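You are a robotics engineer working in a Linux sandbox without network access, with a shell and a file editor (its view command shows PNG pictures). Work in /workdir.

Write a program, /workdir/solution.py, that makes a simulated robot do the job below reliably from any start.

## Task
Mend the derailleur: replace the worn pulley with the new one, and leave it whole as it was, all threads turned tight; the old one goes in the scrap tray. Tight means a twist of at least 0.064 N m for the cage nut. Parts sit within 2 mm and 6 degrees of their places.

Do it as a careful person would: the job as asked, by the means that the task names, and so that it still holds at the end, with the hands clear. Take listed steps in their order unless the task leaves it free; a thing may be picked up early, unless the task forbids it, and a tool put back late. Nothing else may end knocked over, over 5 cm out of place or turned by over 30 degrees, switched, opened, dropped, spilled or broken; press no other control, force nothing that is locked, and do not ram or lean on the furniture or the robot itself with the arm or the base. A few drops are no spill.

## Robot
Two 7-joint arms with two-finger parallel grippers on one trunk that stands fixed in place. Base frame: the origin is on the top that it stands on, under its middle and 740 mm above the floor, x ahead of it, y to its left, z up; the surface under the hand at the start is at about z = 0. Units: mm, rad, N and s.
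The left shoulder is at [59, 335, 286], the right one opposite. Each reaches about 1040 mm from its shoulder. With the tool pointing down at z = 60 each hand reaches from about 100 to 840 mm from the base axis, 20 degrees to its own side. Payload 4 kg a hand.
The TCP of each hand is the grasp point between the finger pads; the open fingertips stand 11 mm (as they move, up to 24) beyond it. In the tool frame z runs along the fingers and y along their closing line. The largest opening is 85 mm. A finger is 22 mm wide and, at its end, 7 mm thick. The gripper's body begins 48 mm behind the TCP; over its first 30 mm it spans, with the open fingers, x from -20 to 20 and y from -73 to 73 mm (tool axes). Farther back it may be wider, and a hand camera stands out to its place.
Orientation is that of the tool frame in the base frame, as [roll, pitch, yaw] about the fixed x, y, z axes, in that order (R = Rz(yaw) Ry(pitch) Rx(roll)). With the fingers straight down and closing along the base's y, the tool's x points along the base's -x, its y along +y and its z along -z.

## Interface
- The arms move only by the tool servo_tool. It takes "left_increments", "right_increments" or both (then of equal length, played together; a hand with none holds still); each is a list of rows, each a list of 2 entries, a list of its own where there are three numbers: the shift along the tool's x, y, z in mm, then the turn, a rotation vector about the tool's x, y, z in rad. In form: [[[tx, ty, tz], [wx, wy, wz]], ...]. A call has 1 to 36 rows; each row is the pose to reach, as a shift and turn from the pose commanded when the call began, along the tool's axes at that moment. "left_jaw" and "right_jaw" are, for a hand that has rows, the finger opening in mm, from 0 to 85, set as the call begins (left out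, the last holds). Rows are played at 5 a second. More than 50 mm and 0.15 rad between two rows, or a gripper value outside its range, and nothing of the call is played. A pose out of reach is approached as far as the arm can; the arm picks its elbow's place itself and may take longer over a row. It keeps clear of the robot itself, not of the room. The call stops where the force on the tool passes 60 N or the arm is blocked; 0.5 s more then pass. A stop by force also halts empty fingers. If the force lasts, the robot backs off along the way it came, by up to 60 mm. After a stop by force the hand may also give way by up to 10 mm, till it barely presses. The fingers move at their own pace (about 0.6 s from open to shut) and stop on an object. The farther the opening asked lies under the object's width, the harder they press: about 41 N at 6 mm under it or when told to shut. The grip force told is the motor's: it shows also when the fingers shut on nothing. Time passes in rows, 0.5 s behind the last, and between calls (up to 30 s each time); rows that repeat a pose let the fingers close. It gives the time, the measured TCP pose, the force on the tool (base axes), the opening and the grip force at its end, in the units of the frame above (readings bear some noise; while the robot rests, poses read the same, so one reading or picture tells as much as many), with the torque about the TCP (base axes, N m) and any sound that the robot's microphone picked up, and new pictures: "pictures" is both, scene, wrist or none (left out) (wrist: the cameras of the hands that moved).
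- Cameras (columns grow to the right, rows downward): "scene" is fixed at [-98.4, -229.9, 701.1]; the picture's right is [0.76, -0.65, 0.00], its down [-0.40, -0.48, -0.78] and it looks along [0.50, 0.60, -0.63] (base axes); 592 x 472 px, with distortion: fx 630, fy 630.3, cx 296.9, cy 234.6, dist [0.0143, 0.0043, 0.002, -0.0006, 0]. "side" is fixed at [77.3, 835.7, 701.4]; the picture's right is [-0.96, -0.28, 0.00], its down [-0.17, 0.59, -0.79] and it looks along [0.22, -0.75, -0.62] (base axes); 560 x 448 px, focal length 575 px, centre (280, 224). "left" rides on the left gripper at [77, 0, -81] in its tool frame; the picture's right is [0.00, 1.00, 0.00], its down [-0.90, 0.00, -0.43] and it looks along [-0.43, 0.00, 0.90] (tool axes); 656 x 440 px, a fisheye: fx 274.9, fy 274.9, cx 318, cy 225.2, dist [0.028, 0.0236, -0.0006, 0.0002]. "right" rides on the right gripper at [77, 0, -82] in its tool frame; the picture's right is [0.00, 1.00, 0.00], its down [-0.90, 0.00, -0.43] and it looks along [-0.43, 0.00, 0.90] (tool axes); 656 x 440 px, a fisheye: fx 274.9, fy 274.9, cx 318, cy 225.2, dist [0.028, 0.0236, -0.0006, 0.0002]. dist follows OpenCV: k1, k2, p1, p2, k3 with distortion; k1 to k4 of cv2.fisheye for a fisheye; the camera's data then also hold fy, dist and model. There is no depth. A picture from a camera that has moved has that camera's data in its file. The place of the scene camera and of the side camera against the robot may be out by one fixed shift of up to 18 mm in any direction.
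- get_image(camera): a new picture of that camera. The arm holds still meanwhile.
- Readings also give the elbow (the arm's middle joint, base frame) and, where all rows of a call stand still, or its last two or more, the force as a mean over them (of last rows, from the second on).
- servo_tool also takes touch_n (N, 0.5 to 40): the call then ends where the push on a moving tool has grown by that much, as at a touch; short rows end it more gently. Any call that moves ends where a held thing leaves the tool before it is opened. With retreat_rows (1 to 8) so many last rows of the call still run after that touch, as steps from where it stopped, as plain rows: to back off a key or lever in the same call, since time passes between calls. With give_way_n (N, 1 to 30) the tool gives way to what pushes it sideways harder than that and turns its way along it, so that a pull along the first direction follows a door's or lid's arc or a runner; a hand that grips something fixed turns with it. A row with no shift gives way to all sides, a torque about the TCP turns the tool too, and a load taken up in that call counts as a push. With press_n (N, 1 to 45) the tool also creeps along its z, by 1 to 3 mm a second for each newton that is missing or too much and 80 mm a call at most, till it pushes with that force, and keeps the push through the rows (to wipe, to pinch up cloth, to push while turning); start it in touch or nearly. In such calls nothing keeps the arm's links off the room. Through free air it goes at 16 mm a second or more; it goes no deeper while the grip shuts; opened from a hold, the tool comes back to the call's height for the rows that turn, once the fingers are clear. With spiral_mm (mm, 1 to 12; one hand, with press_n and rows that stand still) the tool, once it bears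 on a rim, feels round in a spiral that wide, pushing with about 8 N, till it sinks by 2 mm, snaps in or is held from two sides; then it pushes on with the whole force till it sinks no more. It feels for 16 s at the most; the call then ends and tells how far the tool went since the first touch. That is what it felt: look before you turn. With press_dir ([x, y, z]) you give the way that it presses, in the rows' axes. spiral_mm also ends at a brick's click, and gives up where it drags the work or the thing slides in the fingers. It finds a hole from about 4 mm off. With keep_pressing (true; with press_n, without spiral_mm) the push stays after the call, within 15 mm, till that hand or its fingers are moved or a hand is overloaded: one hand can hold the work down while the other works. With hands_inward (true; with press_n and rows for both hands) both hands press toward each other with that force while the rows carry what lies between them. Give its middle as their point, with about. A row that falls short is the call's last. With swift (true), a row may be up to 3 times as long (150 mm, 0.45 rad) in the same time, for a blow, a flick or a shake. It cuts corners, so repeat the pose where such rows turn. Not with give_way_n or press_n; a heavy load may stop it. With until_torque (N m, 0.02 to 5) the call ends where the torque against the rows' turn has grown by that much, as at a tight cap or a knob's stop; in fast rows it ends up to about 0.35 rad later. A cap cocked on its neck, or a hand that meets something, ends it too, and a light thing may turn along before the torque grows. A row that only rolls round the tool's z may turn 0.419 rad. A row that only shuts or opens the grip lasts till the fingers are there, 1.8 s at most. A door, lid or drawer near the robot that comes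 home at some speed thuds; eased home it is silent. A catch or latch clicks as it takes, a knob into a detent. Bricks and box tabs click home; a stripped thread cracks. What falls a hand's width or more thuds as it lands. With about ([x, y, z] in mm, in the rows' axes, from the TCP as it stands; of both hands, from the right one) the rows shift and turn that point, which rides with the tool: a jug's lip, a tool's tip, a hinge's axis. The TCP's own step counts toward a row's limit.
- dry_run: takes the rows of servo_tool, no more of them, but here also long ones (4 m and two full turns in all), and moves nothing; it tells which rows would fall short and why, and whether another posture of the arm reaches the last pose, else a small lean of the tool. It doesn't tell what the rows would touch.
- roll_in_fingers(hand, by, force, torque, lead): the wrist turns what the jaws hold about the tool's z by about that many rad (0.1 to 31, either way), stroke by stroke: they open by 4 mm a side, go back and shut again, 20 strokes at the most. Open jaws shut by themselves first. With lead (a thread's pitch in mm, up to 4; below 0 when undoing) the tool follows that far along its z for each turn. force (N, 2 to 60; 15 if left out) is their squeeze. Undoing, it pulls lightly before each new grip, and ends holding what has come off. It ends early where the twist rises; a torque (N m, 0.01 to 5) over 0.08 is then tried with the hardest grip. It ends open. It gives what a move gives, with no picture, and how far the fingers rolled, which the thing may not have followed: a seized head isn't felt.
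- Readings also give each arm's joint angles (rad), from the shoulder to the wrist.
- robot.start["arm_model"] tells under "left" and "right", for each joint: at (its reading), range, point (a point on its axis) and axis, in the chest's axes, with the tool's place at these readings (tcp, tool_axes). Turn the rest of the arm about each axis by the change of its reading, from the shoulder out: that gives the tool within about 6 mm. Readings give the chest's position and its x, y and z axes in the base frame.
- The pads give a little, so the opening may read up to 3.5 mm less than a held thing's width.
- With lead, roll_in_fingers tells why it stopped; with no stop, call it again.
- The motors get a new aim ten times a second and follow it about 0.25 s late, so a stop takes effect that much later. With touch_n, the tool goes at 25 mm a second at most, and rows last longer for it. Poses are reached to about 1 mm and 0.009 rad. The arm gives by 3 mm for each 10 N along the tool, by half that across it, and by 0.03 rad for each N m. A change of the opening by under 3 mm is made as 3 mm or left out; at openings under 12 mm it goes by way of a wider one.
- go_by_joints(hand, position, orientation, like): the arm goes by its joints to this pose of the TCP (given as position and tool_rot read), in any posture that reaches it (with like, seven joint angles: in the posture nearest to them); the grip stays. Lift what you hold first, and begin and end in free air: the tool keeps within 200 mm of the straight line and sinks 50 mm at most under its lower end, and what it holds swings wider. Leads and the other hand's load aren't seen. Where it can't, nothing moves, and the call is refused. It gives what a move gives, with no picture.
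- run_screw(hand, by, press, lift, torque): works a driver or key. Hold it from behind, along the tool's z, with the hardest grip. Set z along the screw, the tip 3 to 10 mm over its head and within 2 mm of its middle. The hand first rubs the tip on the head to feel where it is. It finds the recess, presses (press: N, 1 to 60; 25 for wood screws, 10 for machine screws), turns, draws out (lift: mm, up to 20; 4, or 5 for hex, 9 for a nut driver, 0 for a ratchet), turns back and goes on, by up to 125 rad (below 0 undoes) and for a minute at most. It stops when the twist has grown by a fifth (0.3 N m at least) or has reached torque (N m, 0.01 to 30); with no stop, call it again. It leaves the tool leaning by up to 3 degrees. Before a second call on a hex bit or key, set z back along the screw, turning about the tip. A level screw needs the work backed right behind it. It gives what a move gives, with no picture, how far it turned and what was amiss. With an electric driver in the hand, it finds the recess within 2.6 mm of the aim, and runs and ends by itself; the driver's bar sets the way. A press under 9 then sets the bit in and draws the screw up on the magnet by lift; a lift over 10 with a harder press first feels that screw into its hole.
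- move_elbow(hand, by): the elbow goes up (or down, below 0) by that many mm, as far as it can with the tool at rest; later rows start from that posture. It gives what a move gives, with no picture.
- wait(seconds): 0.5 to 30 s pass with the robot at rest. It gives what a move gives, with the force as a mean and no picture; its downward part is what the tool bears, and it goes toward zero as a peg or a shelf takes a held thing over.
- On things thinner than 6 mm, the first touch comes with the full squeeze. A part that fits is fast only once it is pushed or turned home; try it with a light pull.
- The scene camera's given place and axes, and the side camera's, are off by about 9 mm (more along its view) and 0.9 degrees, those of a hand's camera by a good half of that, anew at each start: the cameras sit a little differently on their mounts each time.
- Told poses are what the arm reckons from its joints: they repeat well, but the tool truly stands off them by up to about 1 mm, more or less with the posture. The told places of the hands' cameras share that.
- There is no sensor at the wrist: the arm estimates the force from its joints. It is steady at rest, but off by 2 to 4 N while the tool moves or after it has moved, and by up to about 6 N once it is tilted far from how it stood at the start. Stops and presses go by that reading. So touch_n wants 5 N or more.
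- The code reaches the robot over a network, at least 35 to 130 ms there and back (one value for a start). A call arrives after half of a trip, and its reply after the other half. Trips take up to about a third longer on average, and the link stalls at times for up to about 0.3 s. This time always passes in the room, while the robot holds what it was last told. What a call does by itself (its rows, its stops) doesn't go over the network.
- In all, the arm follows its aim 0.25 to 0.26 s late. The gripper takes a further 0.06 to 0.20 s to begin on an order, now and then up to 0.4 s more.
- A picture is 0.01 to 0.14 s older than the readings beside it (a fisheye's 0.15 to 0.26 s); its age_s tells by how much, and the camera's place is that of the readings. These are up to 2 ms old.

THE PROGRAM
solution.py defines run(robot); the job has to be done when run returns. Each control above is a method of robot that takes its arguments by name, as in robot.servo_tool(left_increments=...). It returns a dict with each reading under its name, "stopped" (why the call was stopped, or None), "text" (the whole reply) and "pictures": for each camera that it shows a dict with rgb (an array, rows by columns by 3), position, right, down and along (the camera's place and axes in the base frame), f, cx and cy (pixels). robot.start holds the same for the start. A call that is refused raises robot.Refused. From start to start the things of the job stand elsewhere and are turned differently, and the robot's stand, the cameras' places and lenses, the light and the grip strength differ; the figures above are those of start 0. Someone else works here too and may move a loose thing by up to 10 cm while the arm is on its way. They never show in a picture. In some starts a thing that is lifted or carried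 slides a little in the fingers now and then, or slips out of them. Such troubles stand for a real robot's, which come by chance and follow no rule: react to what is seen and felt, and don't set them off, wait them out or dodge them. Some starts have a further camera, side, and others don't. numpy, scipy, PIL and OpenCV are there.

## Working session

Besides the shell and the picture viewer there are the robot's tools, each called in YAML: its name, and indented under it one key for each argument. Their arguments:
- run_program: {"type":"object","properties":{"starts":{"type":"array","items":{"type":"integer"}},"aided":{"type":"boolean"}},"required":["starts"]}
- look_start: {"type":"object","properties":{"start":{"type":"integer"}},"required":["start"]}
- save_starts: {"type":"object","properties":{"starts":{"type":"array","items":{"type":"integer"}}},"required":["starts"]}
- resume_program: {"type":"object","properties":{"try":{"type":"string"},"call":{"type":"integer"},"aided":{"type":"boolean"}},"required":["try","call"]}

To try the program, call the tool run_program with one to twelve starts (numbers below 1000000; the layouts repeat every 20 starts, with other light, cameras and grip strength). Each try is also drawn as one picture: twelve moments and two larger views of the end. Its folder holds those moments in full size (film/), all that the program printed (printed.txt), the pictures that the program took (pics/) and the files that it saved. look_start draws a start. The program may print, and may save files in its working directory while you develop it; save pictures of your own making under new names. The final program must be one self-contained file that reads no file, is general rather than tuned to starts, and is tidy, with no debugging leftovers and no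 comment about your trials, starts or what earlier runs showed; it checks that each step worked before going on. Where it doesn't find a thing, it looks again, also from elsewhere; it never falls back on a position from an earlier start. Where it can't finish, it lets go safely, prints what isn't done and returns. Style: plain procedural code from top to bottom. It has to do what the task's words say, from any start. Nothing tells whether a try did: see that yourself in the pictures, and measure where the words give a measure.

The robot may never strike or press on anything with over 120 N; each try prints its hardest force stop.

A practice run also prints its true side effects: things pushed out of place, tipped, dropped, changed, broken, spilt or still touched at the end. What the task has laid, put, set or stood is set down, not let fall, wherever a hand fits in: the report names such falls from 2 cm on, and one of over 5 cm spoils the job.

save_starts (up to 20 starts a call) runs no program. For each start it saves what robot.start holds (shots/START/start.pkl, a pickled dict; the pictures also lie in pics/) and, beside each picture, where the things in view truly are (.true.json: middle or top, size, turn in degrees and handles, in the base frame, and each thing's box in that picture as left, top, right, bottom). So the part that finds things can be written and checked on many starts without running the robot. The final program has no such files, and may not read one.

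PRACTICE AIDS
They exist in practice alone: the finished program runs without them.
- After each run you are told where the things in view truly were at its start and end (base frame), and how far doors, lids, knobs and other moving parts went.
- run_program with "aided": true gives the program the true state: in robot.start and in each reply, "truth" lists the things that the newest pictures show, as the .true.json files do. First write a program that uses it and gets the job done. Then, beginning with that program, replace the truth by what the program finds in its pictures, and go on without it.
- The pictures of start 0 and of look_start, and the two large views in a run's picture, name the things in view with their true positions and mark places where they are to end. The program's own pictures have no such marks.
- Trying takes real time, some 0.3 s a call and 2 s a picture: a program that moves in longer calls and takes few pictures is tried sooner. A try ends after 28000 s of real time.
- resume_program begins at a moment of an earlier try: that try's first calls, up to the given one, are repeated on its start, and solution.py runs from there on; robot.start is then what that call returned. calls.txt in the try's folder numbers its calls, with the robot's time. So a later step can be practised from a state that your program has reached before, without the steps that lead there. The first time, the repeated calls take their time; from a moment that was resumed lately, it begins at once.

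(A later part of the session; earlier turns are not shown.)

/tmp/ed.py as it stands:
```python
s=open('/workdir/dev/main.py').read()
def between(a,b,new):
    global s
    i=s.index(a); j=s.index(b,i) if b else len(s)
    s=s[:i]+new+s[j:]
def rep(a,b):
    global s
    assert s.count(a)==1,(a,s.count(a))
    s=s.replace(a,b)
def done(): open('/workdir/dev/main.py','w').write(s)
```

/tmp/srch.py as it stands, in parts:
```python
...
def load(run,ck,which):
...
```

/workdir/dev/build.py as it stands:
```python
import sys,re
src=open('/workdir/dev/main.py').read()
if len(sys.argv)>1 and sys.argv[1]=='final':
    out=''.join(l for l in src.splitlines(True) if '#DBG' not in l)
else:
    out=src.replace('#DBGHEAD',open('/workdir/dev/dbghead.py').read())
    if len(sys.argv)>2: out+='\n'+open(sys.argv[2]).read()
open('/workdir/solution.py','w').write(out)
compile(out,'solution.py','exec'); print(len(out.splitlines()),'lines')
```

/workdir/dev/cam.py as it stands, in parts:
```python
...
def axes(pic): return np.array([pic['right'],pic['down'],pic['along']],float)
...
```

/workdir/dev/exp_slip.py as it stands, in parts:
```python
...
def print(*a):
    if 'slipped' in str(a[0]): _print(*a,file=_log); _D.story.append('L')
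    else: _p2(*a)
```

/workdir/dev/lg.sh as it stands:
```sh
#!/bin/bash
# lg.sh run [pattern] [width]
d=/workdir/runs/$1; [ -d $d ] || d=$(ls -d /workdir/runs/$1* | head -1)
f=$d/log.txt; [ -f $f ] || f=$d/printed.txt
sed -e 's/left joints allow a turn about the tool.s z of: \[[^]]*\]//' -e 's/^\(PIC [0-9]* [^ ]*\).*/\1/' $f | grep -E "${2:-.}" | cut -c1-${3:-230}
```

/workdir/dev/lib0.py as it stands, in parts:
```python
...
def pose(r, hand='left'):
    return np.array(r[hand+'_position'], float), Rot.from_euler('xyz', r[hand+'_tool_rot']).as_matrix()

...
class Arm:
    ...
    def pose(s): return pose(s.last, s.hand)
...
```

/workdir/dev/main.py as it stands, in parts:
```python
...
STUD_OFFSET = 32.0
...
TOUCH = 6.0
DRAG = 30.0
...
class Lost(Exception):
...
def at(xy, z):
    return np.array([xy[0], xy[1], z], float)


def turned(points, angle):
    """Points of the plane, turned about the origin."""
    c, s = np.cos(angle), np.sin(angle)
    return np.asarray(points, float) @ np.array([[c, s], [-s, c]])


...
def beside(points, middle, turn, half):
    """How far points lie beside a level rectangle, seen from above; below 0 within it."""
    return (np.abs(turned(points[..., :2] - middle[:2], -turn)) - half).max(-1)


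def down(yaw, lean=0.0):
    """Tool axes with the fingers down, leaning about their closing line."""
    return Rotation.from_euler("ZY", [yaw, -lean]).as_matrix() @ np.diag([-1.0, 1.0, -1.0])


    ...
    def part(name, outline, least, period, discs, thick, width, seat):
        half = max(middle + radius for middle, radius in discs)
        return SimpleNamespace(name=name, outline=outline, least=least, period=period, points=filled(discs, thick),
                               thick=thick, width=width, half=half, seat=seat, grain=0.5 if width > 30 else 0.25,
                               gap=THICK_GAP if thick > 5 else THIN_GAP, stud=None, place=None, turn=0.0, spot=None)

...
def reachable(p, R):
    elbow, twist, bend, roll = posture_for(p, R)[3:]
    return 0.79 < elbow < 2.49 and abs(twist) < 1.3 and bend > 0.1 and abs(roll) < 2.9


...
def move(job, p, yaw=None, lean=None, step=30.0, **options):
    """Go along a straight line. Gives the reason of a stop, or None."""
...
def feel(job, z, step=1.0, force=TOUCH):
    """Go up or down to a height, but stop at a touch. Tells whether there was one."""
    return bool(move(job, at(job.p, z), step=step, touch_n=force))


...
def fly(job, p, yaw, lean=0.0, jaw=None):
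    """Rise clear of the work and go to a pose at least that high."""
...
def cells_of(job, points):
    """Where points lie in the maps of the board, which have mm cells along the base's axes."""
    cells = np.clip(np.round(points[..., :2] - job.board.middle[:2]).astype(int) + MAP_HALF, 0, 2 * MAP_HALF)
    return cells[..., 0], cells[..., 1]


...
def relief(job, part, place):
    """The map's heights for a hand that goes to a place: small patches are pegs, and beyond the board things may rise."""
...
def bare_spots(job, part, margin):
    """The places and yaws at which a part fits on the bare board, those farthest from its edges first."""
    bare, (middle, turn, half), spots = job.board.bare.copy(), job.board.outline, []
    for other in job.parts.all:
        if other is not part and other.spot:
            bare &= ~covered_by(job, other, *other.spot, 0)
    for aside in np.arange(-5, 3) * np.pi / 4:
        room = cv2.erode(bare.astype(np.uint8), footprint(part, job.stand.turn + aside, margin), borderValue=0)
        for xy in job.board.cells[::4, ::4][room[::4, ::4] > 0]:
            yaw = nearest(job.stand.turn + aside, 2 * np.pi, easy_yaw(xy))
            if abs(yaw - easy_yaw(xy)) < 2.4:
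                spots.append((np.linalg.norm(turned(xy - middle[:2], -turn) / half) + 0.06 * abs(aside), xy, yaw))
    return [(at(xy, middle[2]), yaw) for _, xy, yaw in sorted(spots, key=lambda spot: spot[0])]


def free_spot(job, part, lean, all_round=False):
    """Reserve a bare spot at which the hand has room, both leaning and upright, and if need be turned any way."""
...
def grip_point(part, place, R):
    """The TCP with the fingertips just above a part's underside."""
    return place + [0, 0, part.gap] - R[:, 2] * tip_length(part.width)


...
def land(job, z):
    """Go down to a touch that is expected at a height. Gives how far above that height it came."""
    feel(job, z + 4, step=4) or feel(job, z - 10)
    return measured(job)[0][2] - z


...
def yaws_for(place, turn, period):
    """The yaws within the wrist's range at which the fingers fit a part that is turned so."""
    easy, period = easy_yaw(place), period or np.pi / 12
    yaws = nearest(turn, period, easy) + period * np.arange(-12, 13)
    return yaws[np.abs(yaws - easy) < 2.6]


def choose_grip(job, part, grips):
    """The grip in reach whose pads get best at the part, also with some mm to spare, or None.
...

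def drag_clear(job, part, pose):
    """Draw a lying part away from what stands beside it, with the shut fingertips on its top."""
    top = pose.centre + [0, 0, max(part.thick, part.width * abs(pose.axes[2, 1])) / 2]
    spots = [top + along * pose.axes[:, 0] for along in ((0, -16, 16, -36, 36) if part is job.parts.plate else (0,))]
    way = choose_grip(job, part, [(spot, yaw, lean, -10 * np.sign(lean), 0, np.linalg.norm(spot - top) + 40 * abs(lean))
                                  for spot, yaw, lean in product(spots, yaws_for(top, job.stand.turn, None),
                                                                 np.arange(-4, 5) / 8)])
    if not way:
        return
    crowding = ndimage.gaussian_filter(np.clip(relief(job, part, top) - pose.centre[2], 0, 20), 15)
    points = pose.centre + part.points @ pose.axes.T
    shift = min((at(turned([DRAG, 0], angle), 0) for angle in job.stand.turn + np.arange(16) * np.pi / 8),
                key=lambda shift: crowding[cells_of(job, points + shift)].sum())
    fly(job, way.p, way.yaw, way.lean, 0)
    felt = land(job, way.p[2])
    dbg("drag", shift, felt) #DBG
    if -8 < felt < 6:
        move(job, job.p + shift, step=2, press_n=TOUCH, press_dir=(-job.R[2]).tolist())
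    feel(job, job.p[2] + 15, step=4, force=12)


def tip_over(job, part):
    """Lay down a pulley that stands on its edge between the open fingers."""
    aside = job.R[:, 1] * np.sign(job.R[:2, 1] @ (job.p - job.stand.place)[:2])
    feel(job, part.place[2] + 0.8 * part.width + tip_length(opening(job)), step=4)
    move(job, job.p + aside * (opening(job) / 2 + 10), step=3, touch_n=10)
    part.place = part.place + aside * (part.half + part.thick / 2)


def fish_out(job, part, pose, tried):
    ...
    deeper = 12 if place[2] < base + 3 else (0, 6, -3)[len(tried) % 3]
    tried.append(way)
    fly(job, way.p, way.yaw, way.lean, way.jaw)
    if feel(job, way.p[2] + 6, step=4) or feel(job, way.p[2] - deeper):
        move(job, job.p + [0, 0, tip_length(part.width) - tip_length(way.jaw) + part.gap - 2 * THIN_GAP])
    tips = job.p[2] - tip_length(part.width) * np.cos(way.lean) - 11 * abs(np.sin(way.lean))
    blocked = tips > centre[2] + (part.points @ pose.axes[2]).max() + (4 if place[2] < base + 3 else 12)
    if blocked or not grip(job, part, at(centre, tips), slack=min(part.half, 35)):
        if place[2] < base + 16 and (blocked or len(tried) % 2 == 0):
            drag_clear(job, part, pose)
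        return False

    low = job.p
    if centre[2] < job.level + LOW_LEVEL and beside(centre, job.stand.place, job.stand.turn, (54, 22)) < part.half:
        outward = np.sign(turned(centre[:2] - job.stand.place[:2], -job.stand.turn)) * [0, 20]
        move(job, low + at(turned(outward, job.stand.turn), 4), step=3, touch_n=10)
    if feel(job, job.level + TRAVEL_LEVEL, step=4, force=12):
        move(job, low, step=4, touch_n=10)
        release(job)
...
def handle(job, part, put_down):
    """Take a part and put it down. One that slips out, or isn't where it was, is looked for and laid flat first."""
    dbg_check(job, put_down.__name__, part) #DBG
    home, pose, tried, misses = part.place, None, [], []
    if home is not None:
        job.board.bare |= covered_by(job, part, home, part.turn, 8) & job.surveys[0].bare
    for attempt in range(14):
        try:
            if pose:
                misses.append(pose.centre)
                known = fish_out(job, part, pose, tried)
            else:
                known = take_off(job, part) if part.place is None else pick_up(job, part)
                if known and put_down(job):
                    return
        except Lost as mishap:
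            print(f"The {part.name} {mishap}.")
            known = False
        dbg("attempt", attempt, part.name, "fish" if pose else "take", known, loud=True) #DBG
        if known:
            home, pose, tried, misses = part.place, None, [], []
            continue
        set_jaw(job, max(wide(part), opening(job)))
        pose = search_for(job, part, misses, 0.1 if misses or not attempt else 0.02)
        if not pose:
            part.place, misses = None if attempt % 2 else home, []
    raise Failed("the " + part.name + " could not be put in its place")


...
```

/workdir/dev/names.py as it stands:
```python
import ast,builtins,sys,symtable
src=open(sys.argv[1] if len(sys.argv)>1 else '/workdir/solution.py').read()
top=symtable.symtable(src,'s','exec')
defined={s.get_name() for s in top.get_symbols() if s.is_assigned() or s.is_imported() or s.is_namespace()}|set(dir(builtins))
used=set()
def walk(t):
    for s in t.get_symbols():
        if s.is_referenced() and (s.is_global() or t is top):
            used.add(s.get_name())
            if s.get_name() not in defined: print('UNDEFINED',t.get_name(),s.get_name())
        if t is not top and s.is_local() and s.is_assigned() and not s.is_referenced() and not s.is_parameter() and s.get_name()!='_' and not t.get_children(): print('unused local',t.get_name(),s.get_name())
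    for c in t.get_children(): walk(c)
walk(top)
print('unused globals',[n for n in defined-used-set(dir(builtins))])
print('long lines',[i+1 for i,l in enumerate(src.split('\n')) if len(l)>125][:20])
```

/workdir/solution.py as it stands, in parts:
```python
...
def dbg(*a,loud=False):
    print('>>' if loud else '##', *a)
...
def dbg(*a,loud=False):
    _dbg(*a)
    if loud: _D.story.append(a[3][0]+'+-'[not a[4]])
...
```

run_program:
  starts: [180,181,183,186,190,191,193,194]
  aided: true

```text
start 180: the program ran to its end; ended at 2934 s after 1871 calls; force stops 0; side effects: none; picture: runs/024_start180/film.png
truly, at the start (base frame, mm): dust shield middle [315.0, 332.0, 88.0], turned -90.0 degrees; pulley middle [205.0, 180.0, 21.0], turned -90.0 degrees; dust shield middle [315.0, 268.0, 88.0], turned -90.0 degrees; pulley middle [315.0, 268.0, 82.0], turned -90.0 degrees; outer cage plate middle [315.0, 300.0, 92.0], turned -90.0 degrees; cage nut middle [315.0, 332.0, 98.0], turned -90.0 degrees; cage nut middle [315.0, 268.0, 98.0], turned -90.0 degrees; worn pulley middle [315.0, 332.0, 82.0], turned -90.0 degrees; scrap tray top [325.0, 142.0, 13.0], turned -90.0 degrees; pedal cage frame middle [385.0, -5.0, 65.0], turned -90.0 degrees; tread block middle [390.0, -102.0, 53.0], turned -90.0 degrees; outer end plate middle [315.0, -5.0, 20.0], turned -90.0 degrees; tread block middle [310.0, -102.0, 53.0], turned -90.0 degrees; scrap tray middle [325.0, 142.0, 22.0], turned -90.0 degrees; black dust cap middle [248.0, -5.0, 22.0], turned -90.0 degrees; derailleur leaflet middle [560.0, 312.0, 133.0], turned -90.0 degrees
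truly, at the end (base frame, mm): dust shield middle [315.0, 332.0, 77.0], turned -90.0 degrees; dust shield middle [397.0, 295.0, 11.0], turned 165.0 degrees; pulley middle [205.0, 179.0, 21.0], turned -90.0 degrees; dust shield middle [315.0, 267.0, 88.0], turned -90.0 degrees; pulley middle [315.0, 267.0, 82.0], turned -90.0 degrees; outer cage plate middle [460.0, 214.0, 2.0], turned -89.0 degrees; cage nut middle [359.0, 396.0, 14.0], turned 90.0 degrees; cage nut middle [287.0, 444.0, 14.0], turned 105.0 degrees; worn pulley middle [408.0, 364.0, 13.0], turned 77.0 degrees; scrap tray top [325.0, 141.0, 13.0], turned -90.0 degrees; derailleur stand middle [315.0, 295.0, 56.0], turned -90.0 degrees; derailleur board middle [300.0, 300.0, 11.0], turned -90.0 degrees; scrap tray middle [325.0, 141.0, 22.0], turned -90.0 degrees; derailleur leaflet middle [589.0, 316.0, 133.0], turned -88.0 degrees; tread block middle [310.0, -102.0, 53.0], turned -90.0 degrees; tread block middle [390.0, -102.0, 53.0], turned -90.0 degrees
first  park t- (0,-3,97 t0 e1) f+
cage p park t- (-43,22,33 t0 e2) f+
worn p park t- (9,-92,14 t14 e5) f+
worn p park t- (-6,-88,17 t180 e4) f+
cage p park t- (77,-10,15 t0 e2) f- (77,-10,15 t0 e2) f- (104,-22,15 t5 e1) f+
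dust s park t- (-19,58,32 t0 e2) f+
Not finished Failed('the cage plate could not be put in its place')

start 181: the program ran to its end; ended at 2672 s after 1788 calls; force stops 0; side effects: none; picture: runs/024_start181/film.png
truly, at the start (base frame, mm): pulley middle [255.0, -70.0, 21.0], turned -90.0 degrees; dust shield middle [365.0, 18.0, 88.0], turned -90.0 degrees; pulley middle [365.0, 18.0, 82.0], turned -90.0 degrees; outer cage plate middle [365.0, 50.0, 92.0], turned -90.0 degrees; cage nut middle [365.0, 82.0, 98.0], turned -90.0 degrees; cage nut middle [365.0, 18.0, 98.0], turned -90.0 degrees; worn pulley middle [365.0, 82.0, 82.0], turned -90.0 degrees; scrap tray top [375.0, -108.0, 13.0], turned -90.0 degrees; pedal cage frame middle [435.0, -255.0, 65.0], turned -90.0 degrees; scrap tray middle [375.0, -108.0, 22.0], turned -90.0 degrees; outer end plate middle [365.0, -255.0, 20.0], turned -90.0 degrees; derailleur stand middle [365.0, 45.0, 56.0], turned -90.0 degrees; derailleur leaflet middle [618.0, 85.0, 133.0], turned -90.0 degrees; tread block middle [440.0, -352.0, 53.0], turned -90.0 degrees; black dust cap middle [298.0, -255.0, 22.0], turned -90.0 degrees; tread block middle [360.0, -352.0, 53.0], turned -90.0 degrees
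truly, at the end (base frame, mm): dust shield middle [364.0, 81.0, 77.0], turned -90.0 degrees; dust shield middle [357.0, -35.0, 11.0], turned -89.0 degrees; pulley middle [255.0, -71.0, 21.0], turned -90.0 degrees; dust shield middle [364.0, 17.0, 88.0], turned -90.0 degrees; pulley middle [364.0, 17.0, 82.0], turned -90.0 degrees; outer cage plate middle [273.0, 202.0, 11.0], turned -89.0 degrees; cage nut middle [332.0, 193.0, 14.0], turned -13.0 degrees; cage nut middle [280.0, 135.0, 14.0], turned 151.0 degrees; worn pulley middle [486.0, 121.0, 13.0], turned -47.0 degrees; scrap tray top [377.0, -112.0, 13.0], turned -89.0 degrees; derailleur stand middle [364.0, 45.0, 56.0], turned -90.0 degrees; derailleur board middle [350.0, 49.0, 11.0], turned -90.0 degrees; scrap tray middle [377.0, -112.0, 22.0], turned -89.0 degrees; derailleur leaflet middle [618.0, 85.0, 133.0], turned -90.0 degrees; tread block middle [360.0, -352.0, 53.0], turned -90.0 degrees; chrome barrel middle [295.0, -352.0, 52.0], turned -90.0 degrees
first  park t- (0,7,93 t0 e5) f+
worn p park t- (0,-89,15 t163 e4) f+
cage p park t- (-86,-9,12 t180 e1) f+
worn p park t- (-10,-181,15 t180 e1) f- (10,-155,22 t180 e7) f+
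cage p park t- (71,8,16 t169 e2) f- (87,-6,16 t170 e2) f+
dust s park t- (114,3,12 t0 e135) f- (-5,-80,13 t0 e89) f- (112,1,12 t0 e133) f- (108,29,20 t0 e122) f- (114,50,12 t0 e132) f- (103,57,31 t0 e116) f- (106,10,33 t0 e117) f- (115,49,12 t0 e134) f- (113,85,13 t0 e140) f- (103,92,32 t0 e128) f- (113,83,13 t0 e139) f- (96,100,12 t0 e135) f- (103,75,46 t0 e116) f- (113,25,17 t0 e128)
Not finished Failed('the dust shield could not be put in its place')

start 183: the program ran to its end; ended at 1516 s after 1044 calls; force stops 0; side effects: none; picture: runs/024_start183/film.png
truly, at the start (base frame, mm): dust shield middle [315.0, 382.0, 88.0], turned -90.0 degrees; pulley middle [205.0, 230.0, 21.0], turned -90.0 degrees; dust shield middle [315.0, 318.0, 88.0], turned -90.0 degrees; pulley middle [315.0, 318.0, 82.0], turned -90.0 degrees; outer cage plate middle [315.0, 350.0, 92.0], turned -90.0 degrees; cage nut middle [315.0, 382.0, 98.0], turned -90.0 degrees; cage nut middle [315.0, 318.0, 98.0], turned -90.0 degrees; worn pulley middle [315.0, 382.0, 82.0], turned -90.0 degrees; scrap tray top [325.0, 192.0, 13.0], turned -90.0 degrees; tread block middle [390.0, -52.0, 53.0], turned -90.0 degrees; pedal cage frame middle [385.0, 45.0, 65.0], turned -90.0 degrees; tread block middle [310.0, -52.0, 53.0], turned -90.0 degrees; chrome barrel middle [245.0, -52.0, 52.0], turned -90.0 degrees; outer end plate middle [315.0, 45.0, 20.0], turned -90.0 degrees; block board middle [290.0, 10.0, 14.0], turned -90.0 degrees; black dust cap middle [248.0, 45.0, 22.0], turned -90.0 degrees
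truly, at the end (base frame, mm): dust shield middle [293.0, 376.0, 77.0], turned -89.0 degrees; dust shield middle [382.0, 342.0, 11.0], turned -179.0 degrees; pulley middle [185.0, 222.0, 21.0], turned -89.0 degrees; dust shield middle [294.0, 312.0, 88.0], turned -93.0 degrees; pulley middle [294.0, 312.0, 82.0], turned -95.0 degrees; outer cage plate middle [205.0, 328.0, 11.0], turned -85.0 degrees; cage nut middle [342.0, 444.0, 14.0], turned -150.0 degrees; cage nut middle [278.0, 486.0, 14.0], turned -165.0 degrees; worn pulley middle [395.0, 410.0, 13.0], turned 179.0 degrees; scrap tray top [313.0, 187.0, 13.0], turned -89.0 degrees; derailleur stand middle [294.0, 339.0, 56.0], turned -89.0 degrees; derailleur board middle [279.0, 344.0, 11.0], turned -89.0 degrees; scrap tray middle [313.0, 187.0, 22.0], turned -89.0 degrees; derailleur leaflet middle [566.0, 344.0, 133.0], turned -92.0 degrees; tread block middle [390.0, -52.0, 53.0], turned -90.0 degrees; tread block middle [310.0, -52.0, 53.0], turned -90.0 degrees
first  park t- (1,2,93 t0 e5) f+
cage p park L t- none
cage p park t- (-43,-31,33 t0 e2) f- (-74,-32,13 t180 e3) f- (-89,-17,11 t180 e2) f- (-88,-16,12 t180 e1) f- (-88,-17,11 t180 e2) f- none t- (-87,-16,13 t180 e2) f- (-87,-16,14 t180 e3) f- (-88,-17,12 t180 e2) f- (-87,-16,13 t180 e3) f- (-87,-17,13 t180 e3) f- none t- (-88,-17,13 t180 e2) f- (-87,-17,13 t180 e3)
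Not finished Failed('the cage plate could not be put in its place')

start 186: the program ran to its end; ended at 3258 s after 2146 calls; force stops 0; side effects: none; picture: runs/024_start186/film.png
truly, at the start (base frame, mm): dust shield middle [365.0, 332.0, 88.0], turned -90.0 degrees; pulley middle [255.0, 180.0, 21.0], turned -90.0 degrees; dust shield middle [365.0, 268.0, 88.0], turned -90.0 degrees; pulley middle [365.0, 268.0, 82.0], turned -90.0 degrees; outer cage plate middle [365.0, 300.0, 92.0], turned -90.0 degrees; cage nut middle [365.0, 332.0, 98.0], turned -90.0 degrees; cage nut middle [365.0, 268.0, 98.0], turned -90.0 degrees; worn pulley middle [365.0, 332.0, 82.0], turned -90.0 degrees; scrap tray top [359.0, 150.0, 13.0], turned -80.0 degrees; pedal cage frame middle [435.0, -5.0, 65.0], turned -90.0 degrees; tread block middle [360.0, -102.0, 53.0], turned -90.0 degrees; tread block middle [440.0, -102.0, 53.0], turned -90.0 degrees; outer end plate middle [365.0, -5.0, 20.0], turned -90.0 degrees; chrome barrel middle [295.0, -102.0, 52.0], turned -90.0 degrees; black dust cap middle [298.0, -5.0, 22.0], turned -90.0 degrees; block board middle [340.0, -40.0, 14.0], turned -90.0 degrees
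truly, at the end (base frame, mm): dust shield middle [364.0, 331.0, 77.0], turned -90.0 degrees; dust shield middle [313.0, 388.0, 11.0], turned 5.0 degrees; pulley middle [255.0, 179.0, 21.0], turned -90.0 degrees; dust shield middle [364.0, 267.0, 88.0], turned -101.0 degrees; pulley middle [364.0, 267.0, 82.0], turned -100.0 degrees; outer cage plate middle [445.0, 209.0, 11.0], turned 90.0 degrees; cage nut middle [409.0, 397.0, 14.0], turned -92.0 degrees; cage nut middle [337.0, 454.0, 14.0], turned 151.0 degrees; worn pulley middle [458.0, 300.0, 13.0], turned -25.0 degrees; scrap tray top [356.0, 143.0, 13.0], turned -83.0 degrees; derailleur stand middle [364.0, 294.0, 56.0], turned -90.0 degrees; derailleur board middle [350.0, 300.0, 11.0], turned -90.0 degrees; derailleur leaflet middle [614.0, 300.0, 133.0], turned -91.0 degrees; scrap tray middle [356.0, 143.0, 22.0], turned -83.0 degrees; tread block middle [360.0, -102.0, 53.0], turned -90.0 degrees; chrome barrel middle [295.0, -102.0, 52.0], turned -90.0 degrees
first  park t- (0,13,93 t0 e5) f+
cage p park t- (76,-9,15 t5 e1) f- (105,-21,13 t4 e0) f+
dust s park t- (-129,-51,12 t180 e1) L f- (-136,-43,13 t180 e2) f+
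cage p park t- (-69,-33,13 t0 e2) f- (-87,-15,12 t0 e1) L f- (83,-108,13 t0 e2) f+
cage p park t- (-45,-26,34 t0 e1) f- (-61,-26,20 t69 e0) f- none t- (-60,-26,21 t70 e0) f- none t- (-60,-25,22 t70 e1) f- (-63,-25,20 t90 e1) f- (-64,-25,18 t90 e2) f- none t- (-61,-24,25 t90 e5) f- (-61,-25,25 t90 e5) f- (-78,-25,12 t180 e1) f+
worn p park t- (-15,-174,16 t0 e1) f- (-14,-175,16 t0 e0) f+
worn p park t- (-5,-85,19 t39 e4) f- (-3,-80,55 t38 e31) f- none t- (-7,-84,15 t38 e8) f+
ALL OK

start 190: the program ran to its end; ended at 2338 s after 1621 calls; force stops 0; side effects: none; picture: runs/024_start190/film.png
truly, at the start (base frame, mm): dust shield middle [365.0, 432.0, 88.0], turned -90.0 degrees; pulley middle [255.0, 280.0, 21.0], turned -90.0 degrees; dust shield middle [365.0, 368.0, 88.0], turned -90.0 degrees; pulley middle [365.0, 368.0, 82.0], turned -90.0 degrees; outer cage plate middle [365.0, 400.0, 92.0], turned -90.0 degrees; cage nut middle [365.0, 432.0, 98.0], turned -90.0 degrees; cage nut middle [365.0, 368.0, 98.0], turned -90.0 degrees; worn pulley middle [365.0, 432.0, 82.0], turned -90.0 degrees; scrap tray top [375.0, 242.0, 13.0], turned -90.0 degrees; tread block middle [360.0, -2.0, 53.0], turned -90.0 degrees; tread block middle [440.0, -2.0, 53.0], turned -90.0 degrees; chrome barrel middle [295.0, -2.0, 52.0], turned -90.0 degrees; pedal cage frame middle [435.0, 95.0, 65.0], turned -90.0 degrees; outer end plate middle [365.0, 95.0, 20.0], turned -90.0 degrees; black dust cap middle [298.0, 95.0, 22.0], turned -90.0 degrees; block board middle [340.0, 60.0, 14.0], turned -90.0 degrees
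truly, at the end (base frame, mm): dust shield middle [365.0, 431.0, 77.0], turned -90.0 degrees; dust shield middle [341.0, 520.0, 11.0], turned 72.0 degrees; pulley middle [255.0, 279.0, 21.0], turned -90.0 degrees; dust shield middle [365.0, 367.0, 88.0], turned -86.0 degrees; pulley middle [366.0, 366.0, 82.0], turned -86.0 degrees; outer cage plate middle [501.0, 475.0, 8.0], turned 90.0 degrees; cage nut middle [288.0, 480.0, 14.0], turned 134.0 degrees; cage nut middle [408.0, 497.0, 14.0], turned 90.0 degrees; worn pulley middle [457.0, 388.0, 13.0], turned -42.0 degrees; scrap tray top [375.0, 241.0, 13.0], turned -89.0 degrees; derailleur stand middle [365.0, 394.0, 56.0], turned -90.0 degrees; derailleur board middle [350.0, 400.0, 11.0], turned -90.0 degrees; scrap tray middle [375.0, 241.0, 22.0], turned -89.0 degrees; derailleur leaflet middle [615.0, 388.0, 133.0], turned -88.0 degrees; tread block middle [360.0, -2.0, 53.0], turned -90.0 degrees; chrome barrel middle [295.0, -2.0, 52.0], turned -90.0 degrees
first  park t- (-1,-11,95 t0 e3) f+
dust s park t- (-26,3,36 t0 e4) f- (-24,9,37 t0 e5) f- (-48,7,32 t0 e0) f+
worn p park t- (-22,-87,17 t14 e3) f+
cage p park t- (-67,-12,15 t0 e4) f- (-84,-32,13 t0 e2) f+
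cage p park t- (-35,5,32 t0 e1) f- none t- (-60,6,21 t71 e1) f- none t- (-60,5,21 t73 e1) f- none t- (-60,7,21 t73 e1) f- none t- (-59,6,23 t75 e2) f- none t- (-59,5,21 t75 e1) f- (-73,4,13 t180 e2) f- (-86,30,13 t180 e2) L f- (137,76,3 t149 e4)
Not finished Failed('the cage plate could not be put in its place')

start 191: the program ran to its end; ended at 2099 s after 1396 calls; force stops 0; side effects: none; picture: runs/024_start191/film.png
truly, at the start (base frame, mm): dust shield middle [315.0, 432.0, 88.0], turned -90.0 degrees; pulley middle [205.0, 280.0, 21.0], turned -90.0 degrees; dust shield middle [315.0, 368.0, 88.0], turned -90.0 degrees; pulley middle [315.0, 368.0, 82.0], turned -90.0 degrees; outer cage plate middle [315.0, 400.0, 92.0], turned -90.0 degrees; cage nut middle [315.0, 432.0, 98.0], turned -90.0 degrees; cage nut middle [315.0, 368.0, 98.0], turned -90.0 degrees; worn pulley middle [315.0, 432.0, 82.0], turned -90.0 degrees; scrap tray top [325.0, 242.0, 13.0], turned -90.0 degrees; tread block middle [390.0, -2.0, 53.0], turned -90.0 degrees; tread block middle [310.0, -2.0, 53.0], turned -90.0 degrees; pedal cage frame middle [385.0, 95.0, 65.0], turned -90.0 degrees; chrome barrel middle [245.0, -2.0, 52.0], turned -90.0 degrees; pedal leaflet middle [569.0, -115.0, 133.0], turned -90.0 degrees; outer end plate middle [315.0, 95.0, 20.0], turned -90.0 degrees; block board middle [290.0, 60.0, 14.0], turned -90.0 degrees
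truly, at the end (base frame, mm): dust shield middle [316.0, 423.0, 77.0], turned -84.0 degrees; dust shield middle [399.0, 397.0, 11.0], turned 43.0 degrees; pulley middle [205.0, 273.0, 21.0], turned -89.0 degrees; dust shield middle [322.0, 359.0, 88.0], turned -94.0 degrees; pulley middle [322.0, 358.0, 82.0], turned -93.0 degrees; outer cage plate middle [227.0, 546.0, 11.0], turned 96.0 degrees; cage nut middle [356.0, 492.0, 14.0], turned 91.0 degrees; cage nut middle [280.0, 535.0, 14.0], turned 46.0 degrees; worn pulley middle [408.0, 468.0, 13.0], turned 65.0 degrees; scrap tray top [325.0, 236.0, 13.0], turned -89.0 degrees; derailleur stand middle [319.0, 386.0, 56.0], turned -84.0 degrees; derailleur board middle [299.0, 394.0, 11.0], turned -89.0 degrees; derailleur leaflet middle [563.0, 399.0, 133.0], turned -90.0 degrees; scrap tray middle [325.0, 236.0, 22.0], turned -89.0 degrees; tread block middle [310.0, -2.0, 53.0], turned -90.0 degrees; tread block middle [390.0, -2.0, 53.0], turned -90.0 degrees
first  park t- (0,4,96 t0 e1) f+
worn p park t- (-8,-91,14 t22 e6) f+
dust s park t- (1,89,14 t180 e4) f+
cage p park t- (-45,-23,34 t0 e1) f- (-59,-22,25 t90 e4) f- (-72,-25,12 t180 e2) f- (-90,-35,12 t180 e1) f+
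cage p park t- (76,17,14 t175 e3) f+
cage p park t- (-87,18,13 t0 e3) f+
worn p park t- (15,-85,18 t147 e7) f+
ALL OK

start 193: the program ran to its end; ended at 2726 s after 1810 calls; force stops 0; side effects: none; picture: runs/024_start193/film.png
truly, at the start (base frame, mm): dust shield middle [365.0, 282.0, 77.0], turned -90.0 degrees; dust shield middle [365.0, 282.0, 88.0], turned -90.0 degrees; pulley middle [255.0, 130.0, 21.0], turned -90.0 degrees; dust shield middle [365.0, 218.0, 77.0], turned -90.0 degrees; dust shield middle [365.0, 218.0, 88.0], turned -90.0 degrees; pulley middle [365.0, 218.0, 82.0], turned -90.0 degrees; outer cage plate middle [365.0, 250.0, 92.0], turned -90.0 degrees; cage nut middle [365.0, 282.0, 98.0], turned -90.0 degrees; cage nut middle [365.0, 218.0, 98.0], turned -90.0 degrees; worn pulley middle [365.0, 282.0, 82.0], turned -90.0 degrees; scrap tray top [375.0, 92.0, 13.0], turned -90.0 degrees; pedal cage frame middle [435.0, -55.0, 65.0], turned -90.0 degrees; outer end plate middle [365.0, -55.0, 20.0], turned -90.0 degrees; tread block middle [360.0, -152.0, 53.0], turned -90.0 degrees; black dust cap middle [298.0, -55.0, 22.0], turned -90.0 degrees; tread block middle [440.0, -152.0, 53.0], turned -90.0 degrees
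truly, at the end (base frame, mm): dust shield middle [364.0, 275.0, 77.0], turned -90.0 degrees; dust shield middle [357.0, 274.0, 33.0], turned -41.0 degrees; pulley middle [255.0, 130.0, 21.0], turned -90.0 degrees; dust shield middle [365.0, 211.0, 77.0], turned -93.0 degrees; dust shield middle [365.0, 212.0, 88.0], turned -97.0 degrees; pulley middle [365.0, 211.0, 82.0], turned -96.0 degrees; outer cage plate middle [458.0, 327.0, 11.0], turned -91.0 degrees; cage nut middle [409.0, 346.0, 14.0], turned -30.0 degrees; cage nut middle [343.0, 391.0, 14.0], turned -165.0 degrees; worn pulley middle [453.0, 181.0, 13.0], turned -131.0 degrees; scrap tray top [375.0, 91.0, 13.0], turned -90.0 degrees; derailleur stand middle [364.0, 239.0, 56.0], turned -90.0 degrees; derailleur board middle [350.0, 250.0, 11.0], turned -90.0 degrees; scrap tray middle [375.0, 91.0, 22.0], turned -90.0 degrees; derailleur leaflet middle [612.0, 272.0, 133.0], turned -90.0 degrees; tread block middle [360.0, -152.0, 53.0], turned -90.0 degrees
first  park t- (1,7,95 t0 e2) f+
cage p park t- (-74,-21,12 t0 e2) f- (-72,-4,13 t0 e2) f- (-84,22,12 t0 e2) f+
cage p park t- (80,-1,14 t0 e1) f+
cage p park t- (-34,-10,34 t0 e1) f- (-33,-10,34 t0 e1) f- (-73,-9,12 t180 e2) f- (-83,12,12 t180 e2) f+
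worn p park t- (13,-89,21 t21 e4) f+
dust s park t- (-24,2,38 t0 e5) f- (-25,-2,37 t0 e4) f- (-8,31,33 t0 e2) f- (-8,31,32 t0 e2) f- (-13,39,54 t0 e24) f- none t- (-9,31,33 t0 e2) f- (-9,31,33 t0 e2) f- (-14,38,54 t0 e23) f- none t- (-8,30,32 t0 e1) f- (-9,31,33 t0 e1) f- none t- (-8,30,32 t0 e1)
Not finished Failed('the dust shield could not be put in its place')

start 194: the program ran to its end; ended at 2016 s after 1340 calls; force stops 0; side effects: none; picture: runs/024_start194/film.png
truly, at the start (base frame, mm): dust shield middle [365.0, 82.0, 88.0], turned -90.0 degrees; pulley middle [255.0, -70.0, 21.0], turned -90.0 degrees; dust shield middle [365.0, 18.0, 88.0], turned -90.0 degrees; pulley middle [365.0, 18.0, 82.0], turned -90.0 degrees; outer cage plate middle [365.0, 50.0, 92.0], turned -90.0 degrees; cage nut middle [365.0, 82.0, 98.0], turned -90.0 degrees; cage nut middle [365.0, 18.0, 98.0], turned -90.0 degrees; worn pulley middle [365.0, 82.0, 82.0], turned -90.0 degrees; scrap tray top [375.0, -108.0, 13.0], turned -90.0 degrees; pedal cage frame middle [435.0, -255.0, 65.0], turned -90.0 degrees; tread block middle [440.0, -352.0, 53.0], turned -90.0 degrees; tread block middle [360.0, -352.0, 53.0], turned -90.0 degrees; outer end plate middle [365.0, -255.0, 20.0], turned -90.0 degrees; derailleur leaflet middle [613.0, 86.0, 133.0], turned -90.0 degrees; derailleur stand middle [365.0, 46.0, 56.0], turned -90.0 degrees; scrap tray middle [375.0, -108.0, 22.0], turned -90.0 degrees
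truly, at the end (base frame, mm): dust shield middle [364.0, 82.0, 77.0], turned -90.0 degrees; dust shield middle [405.0, 142.0, 11.0], turned -54.0 degrees; pulley middle [255.0, -71.0, 21.0], turned -90.0 degrees; dust shield middle [364.0, 18.0, 88.0], turned -90.0 degrees; pulley middle [364.0, 17.0, 82.0], turned -90.0 degrees; outer cage plate middle [335.0, 230.0, 21.0], turned -94.0 degrees; cage nut middle [281.0, 51.0, 14.0], turned 61.0 degrees; cage nut middle [281.0, 137.0, 14.0], turned 151.0 degrees; worn pulley middle [452.0, 50.0, 13.0], turned -78.0 degrees; scrap tray top [375.0, -108.0, 13.0], turned -90.0 degrees; derailleur stand middle [364.0, 45.0, 56.0], turned -90.0 degrees; derailleur board middle [350.0, 50.0, 11.0], turned -90.0 degrees; scrap tray middle [375.0, -108.0, 22.0], turned -90.0 degrees; derailleur leaflet middle [613.0, 86.0, 133.0], turned -90.0 degrees; tread block middle [360.0, -352.0, 53.0], turned -90.0 degrees; chrome barrel middle [295.0, -352.0, 52.0], turned -90.0 degrees
first  park t- (0,10,92 t0 e6) f+
worn p park t- (-4,-90,14 t17 e3) f+
dust s park t- (-16,86,13 t0 e2) f+
cage p park t- (-68,9,17 t145 e0) f- (-68,9,16 t145 e1) f- (-74,17,13 t165 e4) f- (-76,19,13 t170 e5) f- (-60,54,72 t171 e65) f- none t- (-77,19,14 t171 e4) f+ L t- (-37,152,18 t90 e2) f- (-38,152,19 t90 e1) f- none t- (-27,179,19 t90 e1) f- none t- (-28,179,19 t90 e1)
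Not finished Failed('the cage plate could not be put in its place')
```

```bash
cd /workdir && cat > /tmp/dr.py <<'EOF'
import re,sys
for run in sys.argv[1:]:
    last=None; ev=[]
    for l in open(f'/workdir/runs/{run}/log.txt'):
        if l.startswith('## drag'): v=[float(x) for x in re.findall(r'-?[\d.]+(?:e-?\d+)?',l[7:])]; ev.append('D(%d,%d|%.1f)'%(v[0],v[1],v[3]))
        if 'shut_on/set_jaw' in l and 'fish' in l: ev.append('g'+re.search(r' w([\d.]+)',l).group(1))
        if l.startswith('PIC'):
            m=re.search(r'derailleur_stand\[(-?\d+), (-?\d+)',l)
            if m:
                m=tuple(map(int,m.groups()))
                if last and abs(m[0]-last[0])+abs(m[1]-last[1])>2: ev.append('<<stand %d,%d>>'%(m[0]-last[0],m[1]-last[1]))
                last=m
    print(run,' '.join(ev))
EOF
python3 /tmp/dr.py 024_start180 024_start183 024_start191 024_start193 024_start186 024_start190; dev/lg.sh 024_start183 'drag_clear/move' 220 | sed -e 's/.*drag_clear\/move//' | cut -c1-130 | head -5
```

```text
024_start180 g12.0 g16.1 g43.6 g43.6 g43.9 g43.9 g0.0 g0.0 D(27,-11|-1.9) g16.1 g22.8 g22.8 g0.0 g0.0 D(-11,27|-0.9) D(-11,27|-1.0) D(-11,-27|-9.4) g0.0 g0.0 D(-11,-27|-9.2) g0.0 D(-21,-21|-9.7) g0.0 D(-11,-27|-6.5) D(-11,27|-5.7) g0.0 g0.0
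024_start183 g12.0 D(-30,0|-1.3) D(-11,27|-2.2) <<stand -21,-6>>
024_start191 g12.0 g43.2 g43.2 g23.6 D(-29,0|-1.8) g0.0 D(-29,0|-2.5) <<stand -1,-5>> D(-10,-27|-0.5) <<stand 5,-3>> g15.9 g15.9 g15.9 g43.2 g43.2
024_start193 g12.0 D(-11,27|-1.5) D(-11,27|-2.3) g16.0 g16.0 g0.0 D(-29,0|-1.7) D(-11,27|-2.0) g16.0 g44.0 g44.0 g0.0 g0.0 D(-27,11|1.0) D(-27,11|42.6) D(-27,11|44.4) g0.0 D(-27,11|43.2) D(-27,11|43.3) g0.0 <<stand 0,-4>> D(-27,11|44.1) D(-27,11|43.4)
024_start186 g12.1 g16.0 D(27,-11|-1.6) g16.0 g23.8 g22.2 g24.2 D(-21,21|-3.1) g16.0 g16.0 D(-30,0|-1.4) g0.0 D(-30,0|-1.3) g0.0 g0.0 D(-30,0|2.1) g0.0 D(-27,11|6.3) g0.0 g0.0 D(-30,0|0.7) g16.0 g34.7 g0.0 g44.1 g44.1 g34.3 g34.3 g0.0 g43.7 g43.7
024_start190 g12.2 g0.0 D(-30,0|-5.3) g24.0 g44.2 g44.2 D(-21,-21|-4.3) g16.0 D(-30,0|0.0) g0.0 D(-30,0|-2.6) g0.0 g0.0 D(-30,0|-4.5) g0.0 g0.0 D(-30,0|2.4) D(-11,27|-1.8) g16.0
 p[244.5 322.4  56.7] e[10.8  0.1 -3. ] F[3.0, -1.1, -1.4] Tz0.04 w0.0/24.4 J left hand out of reach, approached as far as the arm
 p[228.1 322.2  49.2] e[-0.3 -5.3  9.9] F[-10.2, 0.2, 10.9] Tz0.21 w0.0/23.7 J left hand out of reach, approached as far as the ar
```

```bash
cd /workdir && diff -q dev/main.py dev/main_v6.py; cat > /tmp/e8.py <<'EOF'
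exec(open('/tmp/ed.py').read())
between('def drag_clear(','def tip_over(','''def drag_clear(job, part, pose, steep):
    """Draw a part away from what stands beside it, with the shut fingertips on its top. A steep one is drawn over."""
    top = pose.centre + [0, 0, max(part.thick, part.width * np.hypot(*pose.axes[:2, 2])) / 2]
    points = pose.centre + part.points @ pose.axes.T
    crowding = ndimage.gaussian_filter(np.clip(relief(job, part, top) - pose.centre[2], 0, 20), 15)
    angles = np.arctan2(pose.axes[1, 2], pose.axes[0, 2]) + np.linspace(0, 2 * np.pi, 2 if steep else 16, endpoint=False)
    shift = min((at(turned([DRAG, 0], angle), 0) for angle in angles),
                key=lambda shift: crowding[cells_of(job, points + shift)].sum())
    spots = [top + along * pose.axes[:, 0] for along in ((0, -STUD_OFFSET, STUD_OFFSET) if part is job.parts.plate else (0,))]
    touches = [(spot, yaw, lean, -10 * np.sign(lean), 0, 40 * abs(lean) + (-1 if steep else 1) * np.linalg.norm(spot - top))
               for spot, yaw, lean in product(spots, yaws_for(top, job.stand.turn, None), np.arange(-4, 5) / 8)
               if reachable(grip_point(part, spot + 1.5 * shift, down(yaw, lean)), down(yaw, lean))]
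    way = touches and choose_grip(job, part, touches)
    if not way:
        return
    fly(job, way.p, way.yaw, way.lean, 0)
    if -8 < land(job, way.p[2]) < 7:
        dbg("drag", shift, job.p[2] - way.p[2]) #DBG
        at_rest = np.array(job.reading["left_force"])
        for _ in range(5):
            stopped = move(job, job.p + shift / 5, step=2, press_n=TOUCH, press_dir=(-job.R[2]).tolist())
            dbg("resists", (at_rest - job.reading["left_force"]) @ shift / DRAG) #DBG
            if stopped or (at_rest - job.reading["left_force"]) @ shift / DRAG > TOUCH + 1:
                break
    feel(job, job.p[2] + 15, step=4, force=12)


''')
rep('''        if place[2] < base + 16 and (blocked or len(tried) % 2 == 0):
            drag_clear(job, part, pose)
''','''        steep = abs(pose.axes[2, 2]) < 0.75
        if place[2] < base + 16 and beside(centre, *job.board.outline) < 0 and (blocked or steep or len(tried) % 2 == 0):
            drag_clear(job, part, pose, steep)
''')
rep('''    """The places and yaws at which a part fits on the bare board, those farthest from its edges first."""''',
'''    """The places and yaws at which a part fits on the bare board. Its edges come last, above all the one by the leaflet."""''')
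rep('''                spots.append((np.linalg.norm(turned(xy - middle[:2], -turn) / half) + 0.06 * abs(aside), xy, yaw))
''','''                outward = turned(xy - middle[:2], -turn) / half
                spots.append((np.linalg.norm(outward) + max(outward[1] - 0.45, 0) + 0.06 * abs(aside), xy, yaw))
''')
rep("for attempt in range(14):","for attempt in range(18):")
done()
EOF
python3 /tmp/e8.py; python3 dev/build.py final; python3 dev/names.py | tail -1; cp solution.py /tmp/S.py; cat > /tmp/sp.py <<'EOF'
import sys,glob,pickle; sys.path.insert(0,'/tmp')
from S import *
for run in sorted(glob.glob('/workdir/runs/022*')):
    job=SimpleNamespace(**pickle.load(open(run+'/ck_park_first_cage_nut.pkl','rb'))); P=job.parts
    job.surveys=[SimpleNamespace(bare=job.board.bare.copy())]; out=[]
    for p in (P.plate,*P.nuts,P.shield):
        pl,y=free_spot(job,p,0.0); out.append('(%d,%d)'%tuple((pl-job.stand.place)[:2]))
        if p is not P.plate: p.place=pl
    print(run[-3:],'turn %.2f'%job.board.outline[1],*out)
EOF
python3 /tmp/sp.py
```

```text
1390 lines
long lines [1068]
140 turn -1.57 (-104,-184) (-24,152) (48,104) (36,156)
141 turn -1.57 (-28,152) (-84,4) (40,95) (-88,87)
142 turn -1.57 (-104,-184) (44,96) (-28,152) (84,-12)
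143 turn -1.57 (-24,152) (44,96) (-80,-192) (80,-16)
144 turn -1.57 (-92,152) (-32,144) (-84,84) (52,96)
146 turn -1.57 (84,-88) (48,104) (-28,152) (-84,152)
149 turn -1.57 (-28,148) (12,88) (44,116) (-76,-76)
150 turn -1.57 (-92,151) (44,96) (-76,76) (-24,151)
151 turn -1.57 (-24,152) (44,100) (24,152) (-76,152)
153 turn -1.57 (-28,152) (52,96) (24,144) (-76,-80)
154 turn -1.57 (-92,152) (-84,4) (44,96) (-80,64)
156 turn -1.57 (-28,152) (-80,20) (40,92) (-84,88)
```

```bash
cd /workdir && cat > /tmp/e9.py <<'EOF'
exec(open('/tmp/ed.py').read())
rep('''    spots = [top + along * pose.axes[:, 0] for along in ((0, -STUD_OFFSET, STUD_OFFSET) if part is job.parts.plate else (0,))]
''','''    spots = [top + end * STUD_OFFSET * pose.axes[:, 0] for end in ((0, -1, 1) if part is job.parts.plate else (0,))]
''')
done()
EOF
python3 /tmp/e9.py; python3 dev/build.py final; python3 dev/names.py | tail -1; cp dev/main.py dev/main_v7.py; python3 dev/build.py dbg dev/exp_slip.py
```

```text
1390 lines
long lines []
1505 lines
```

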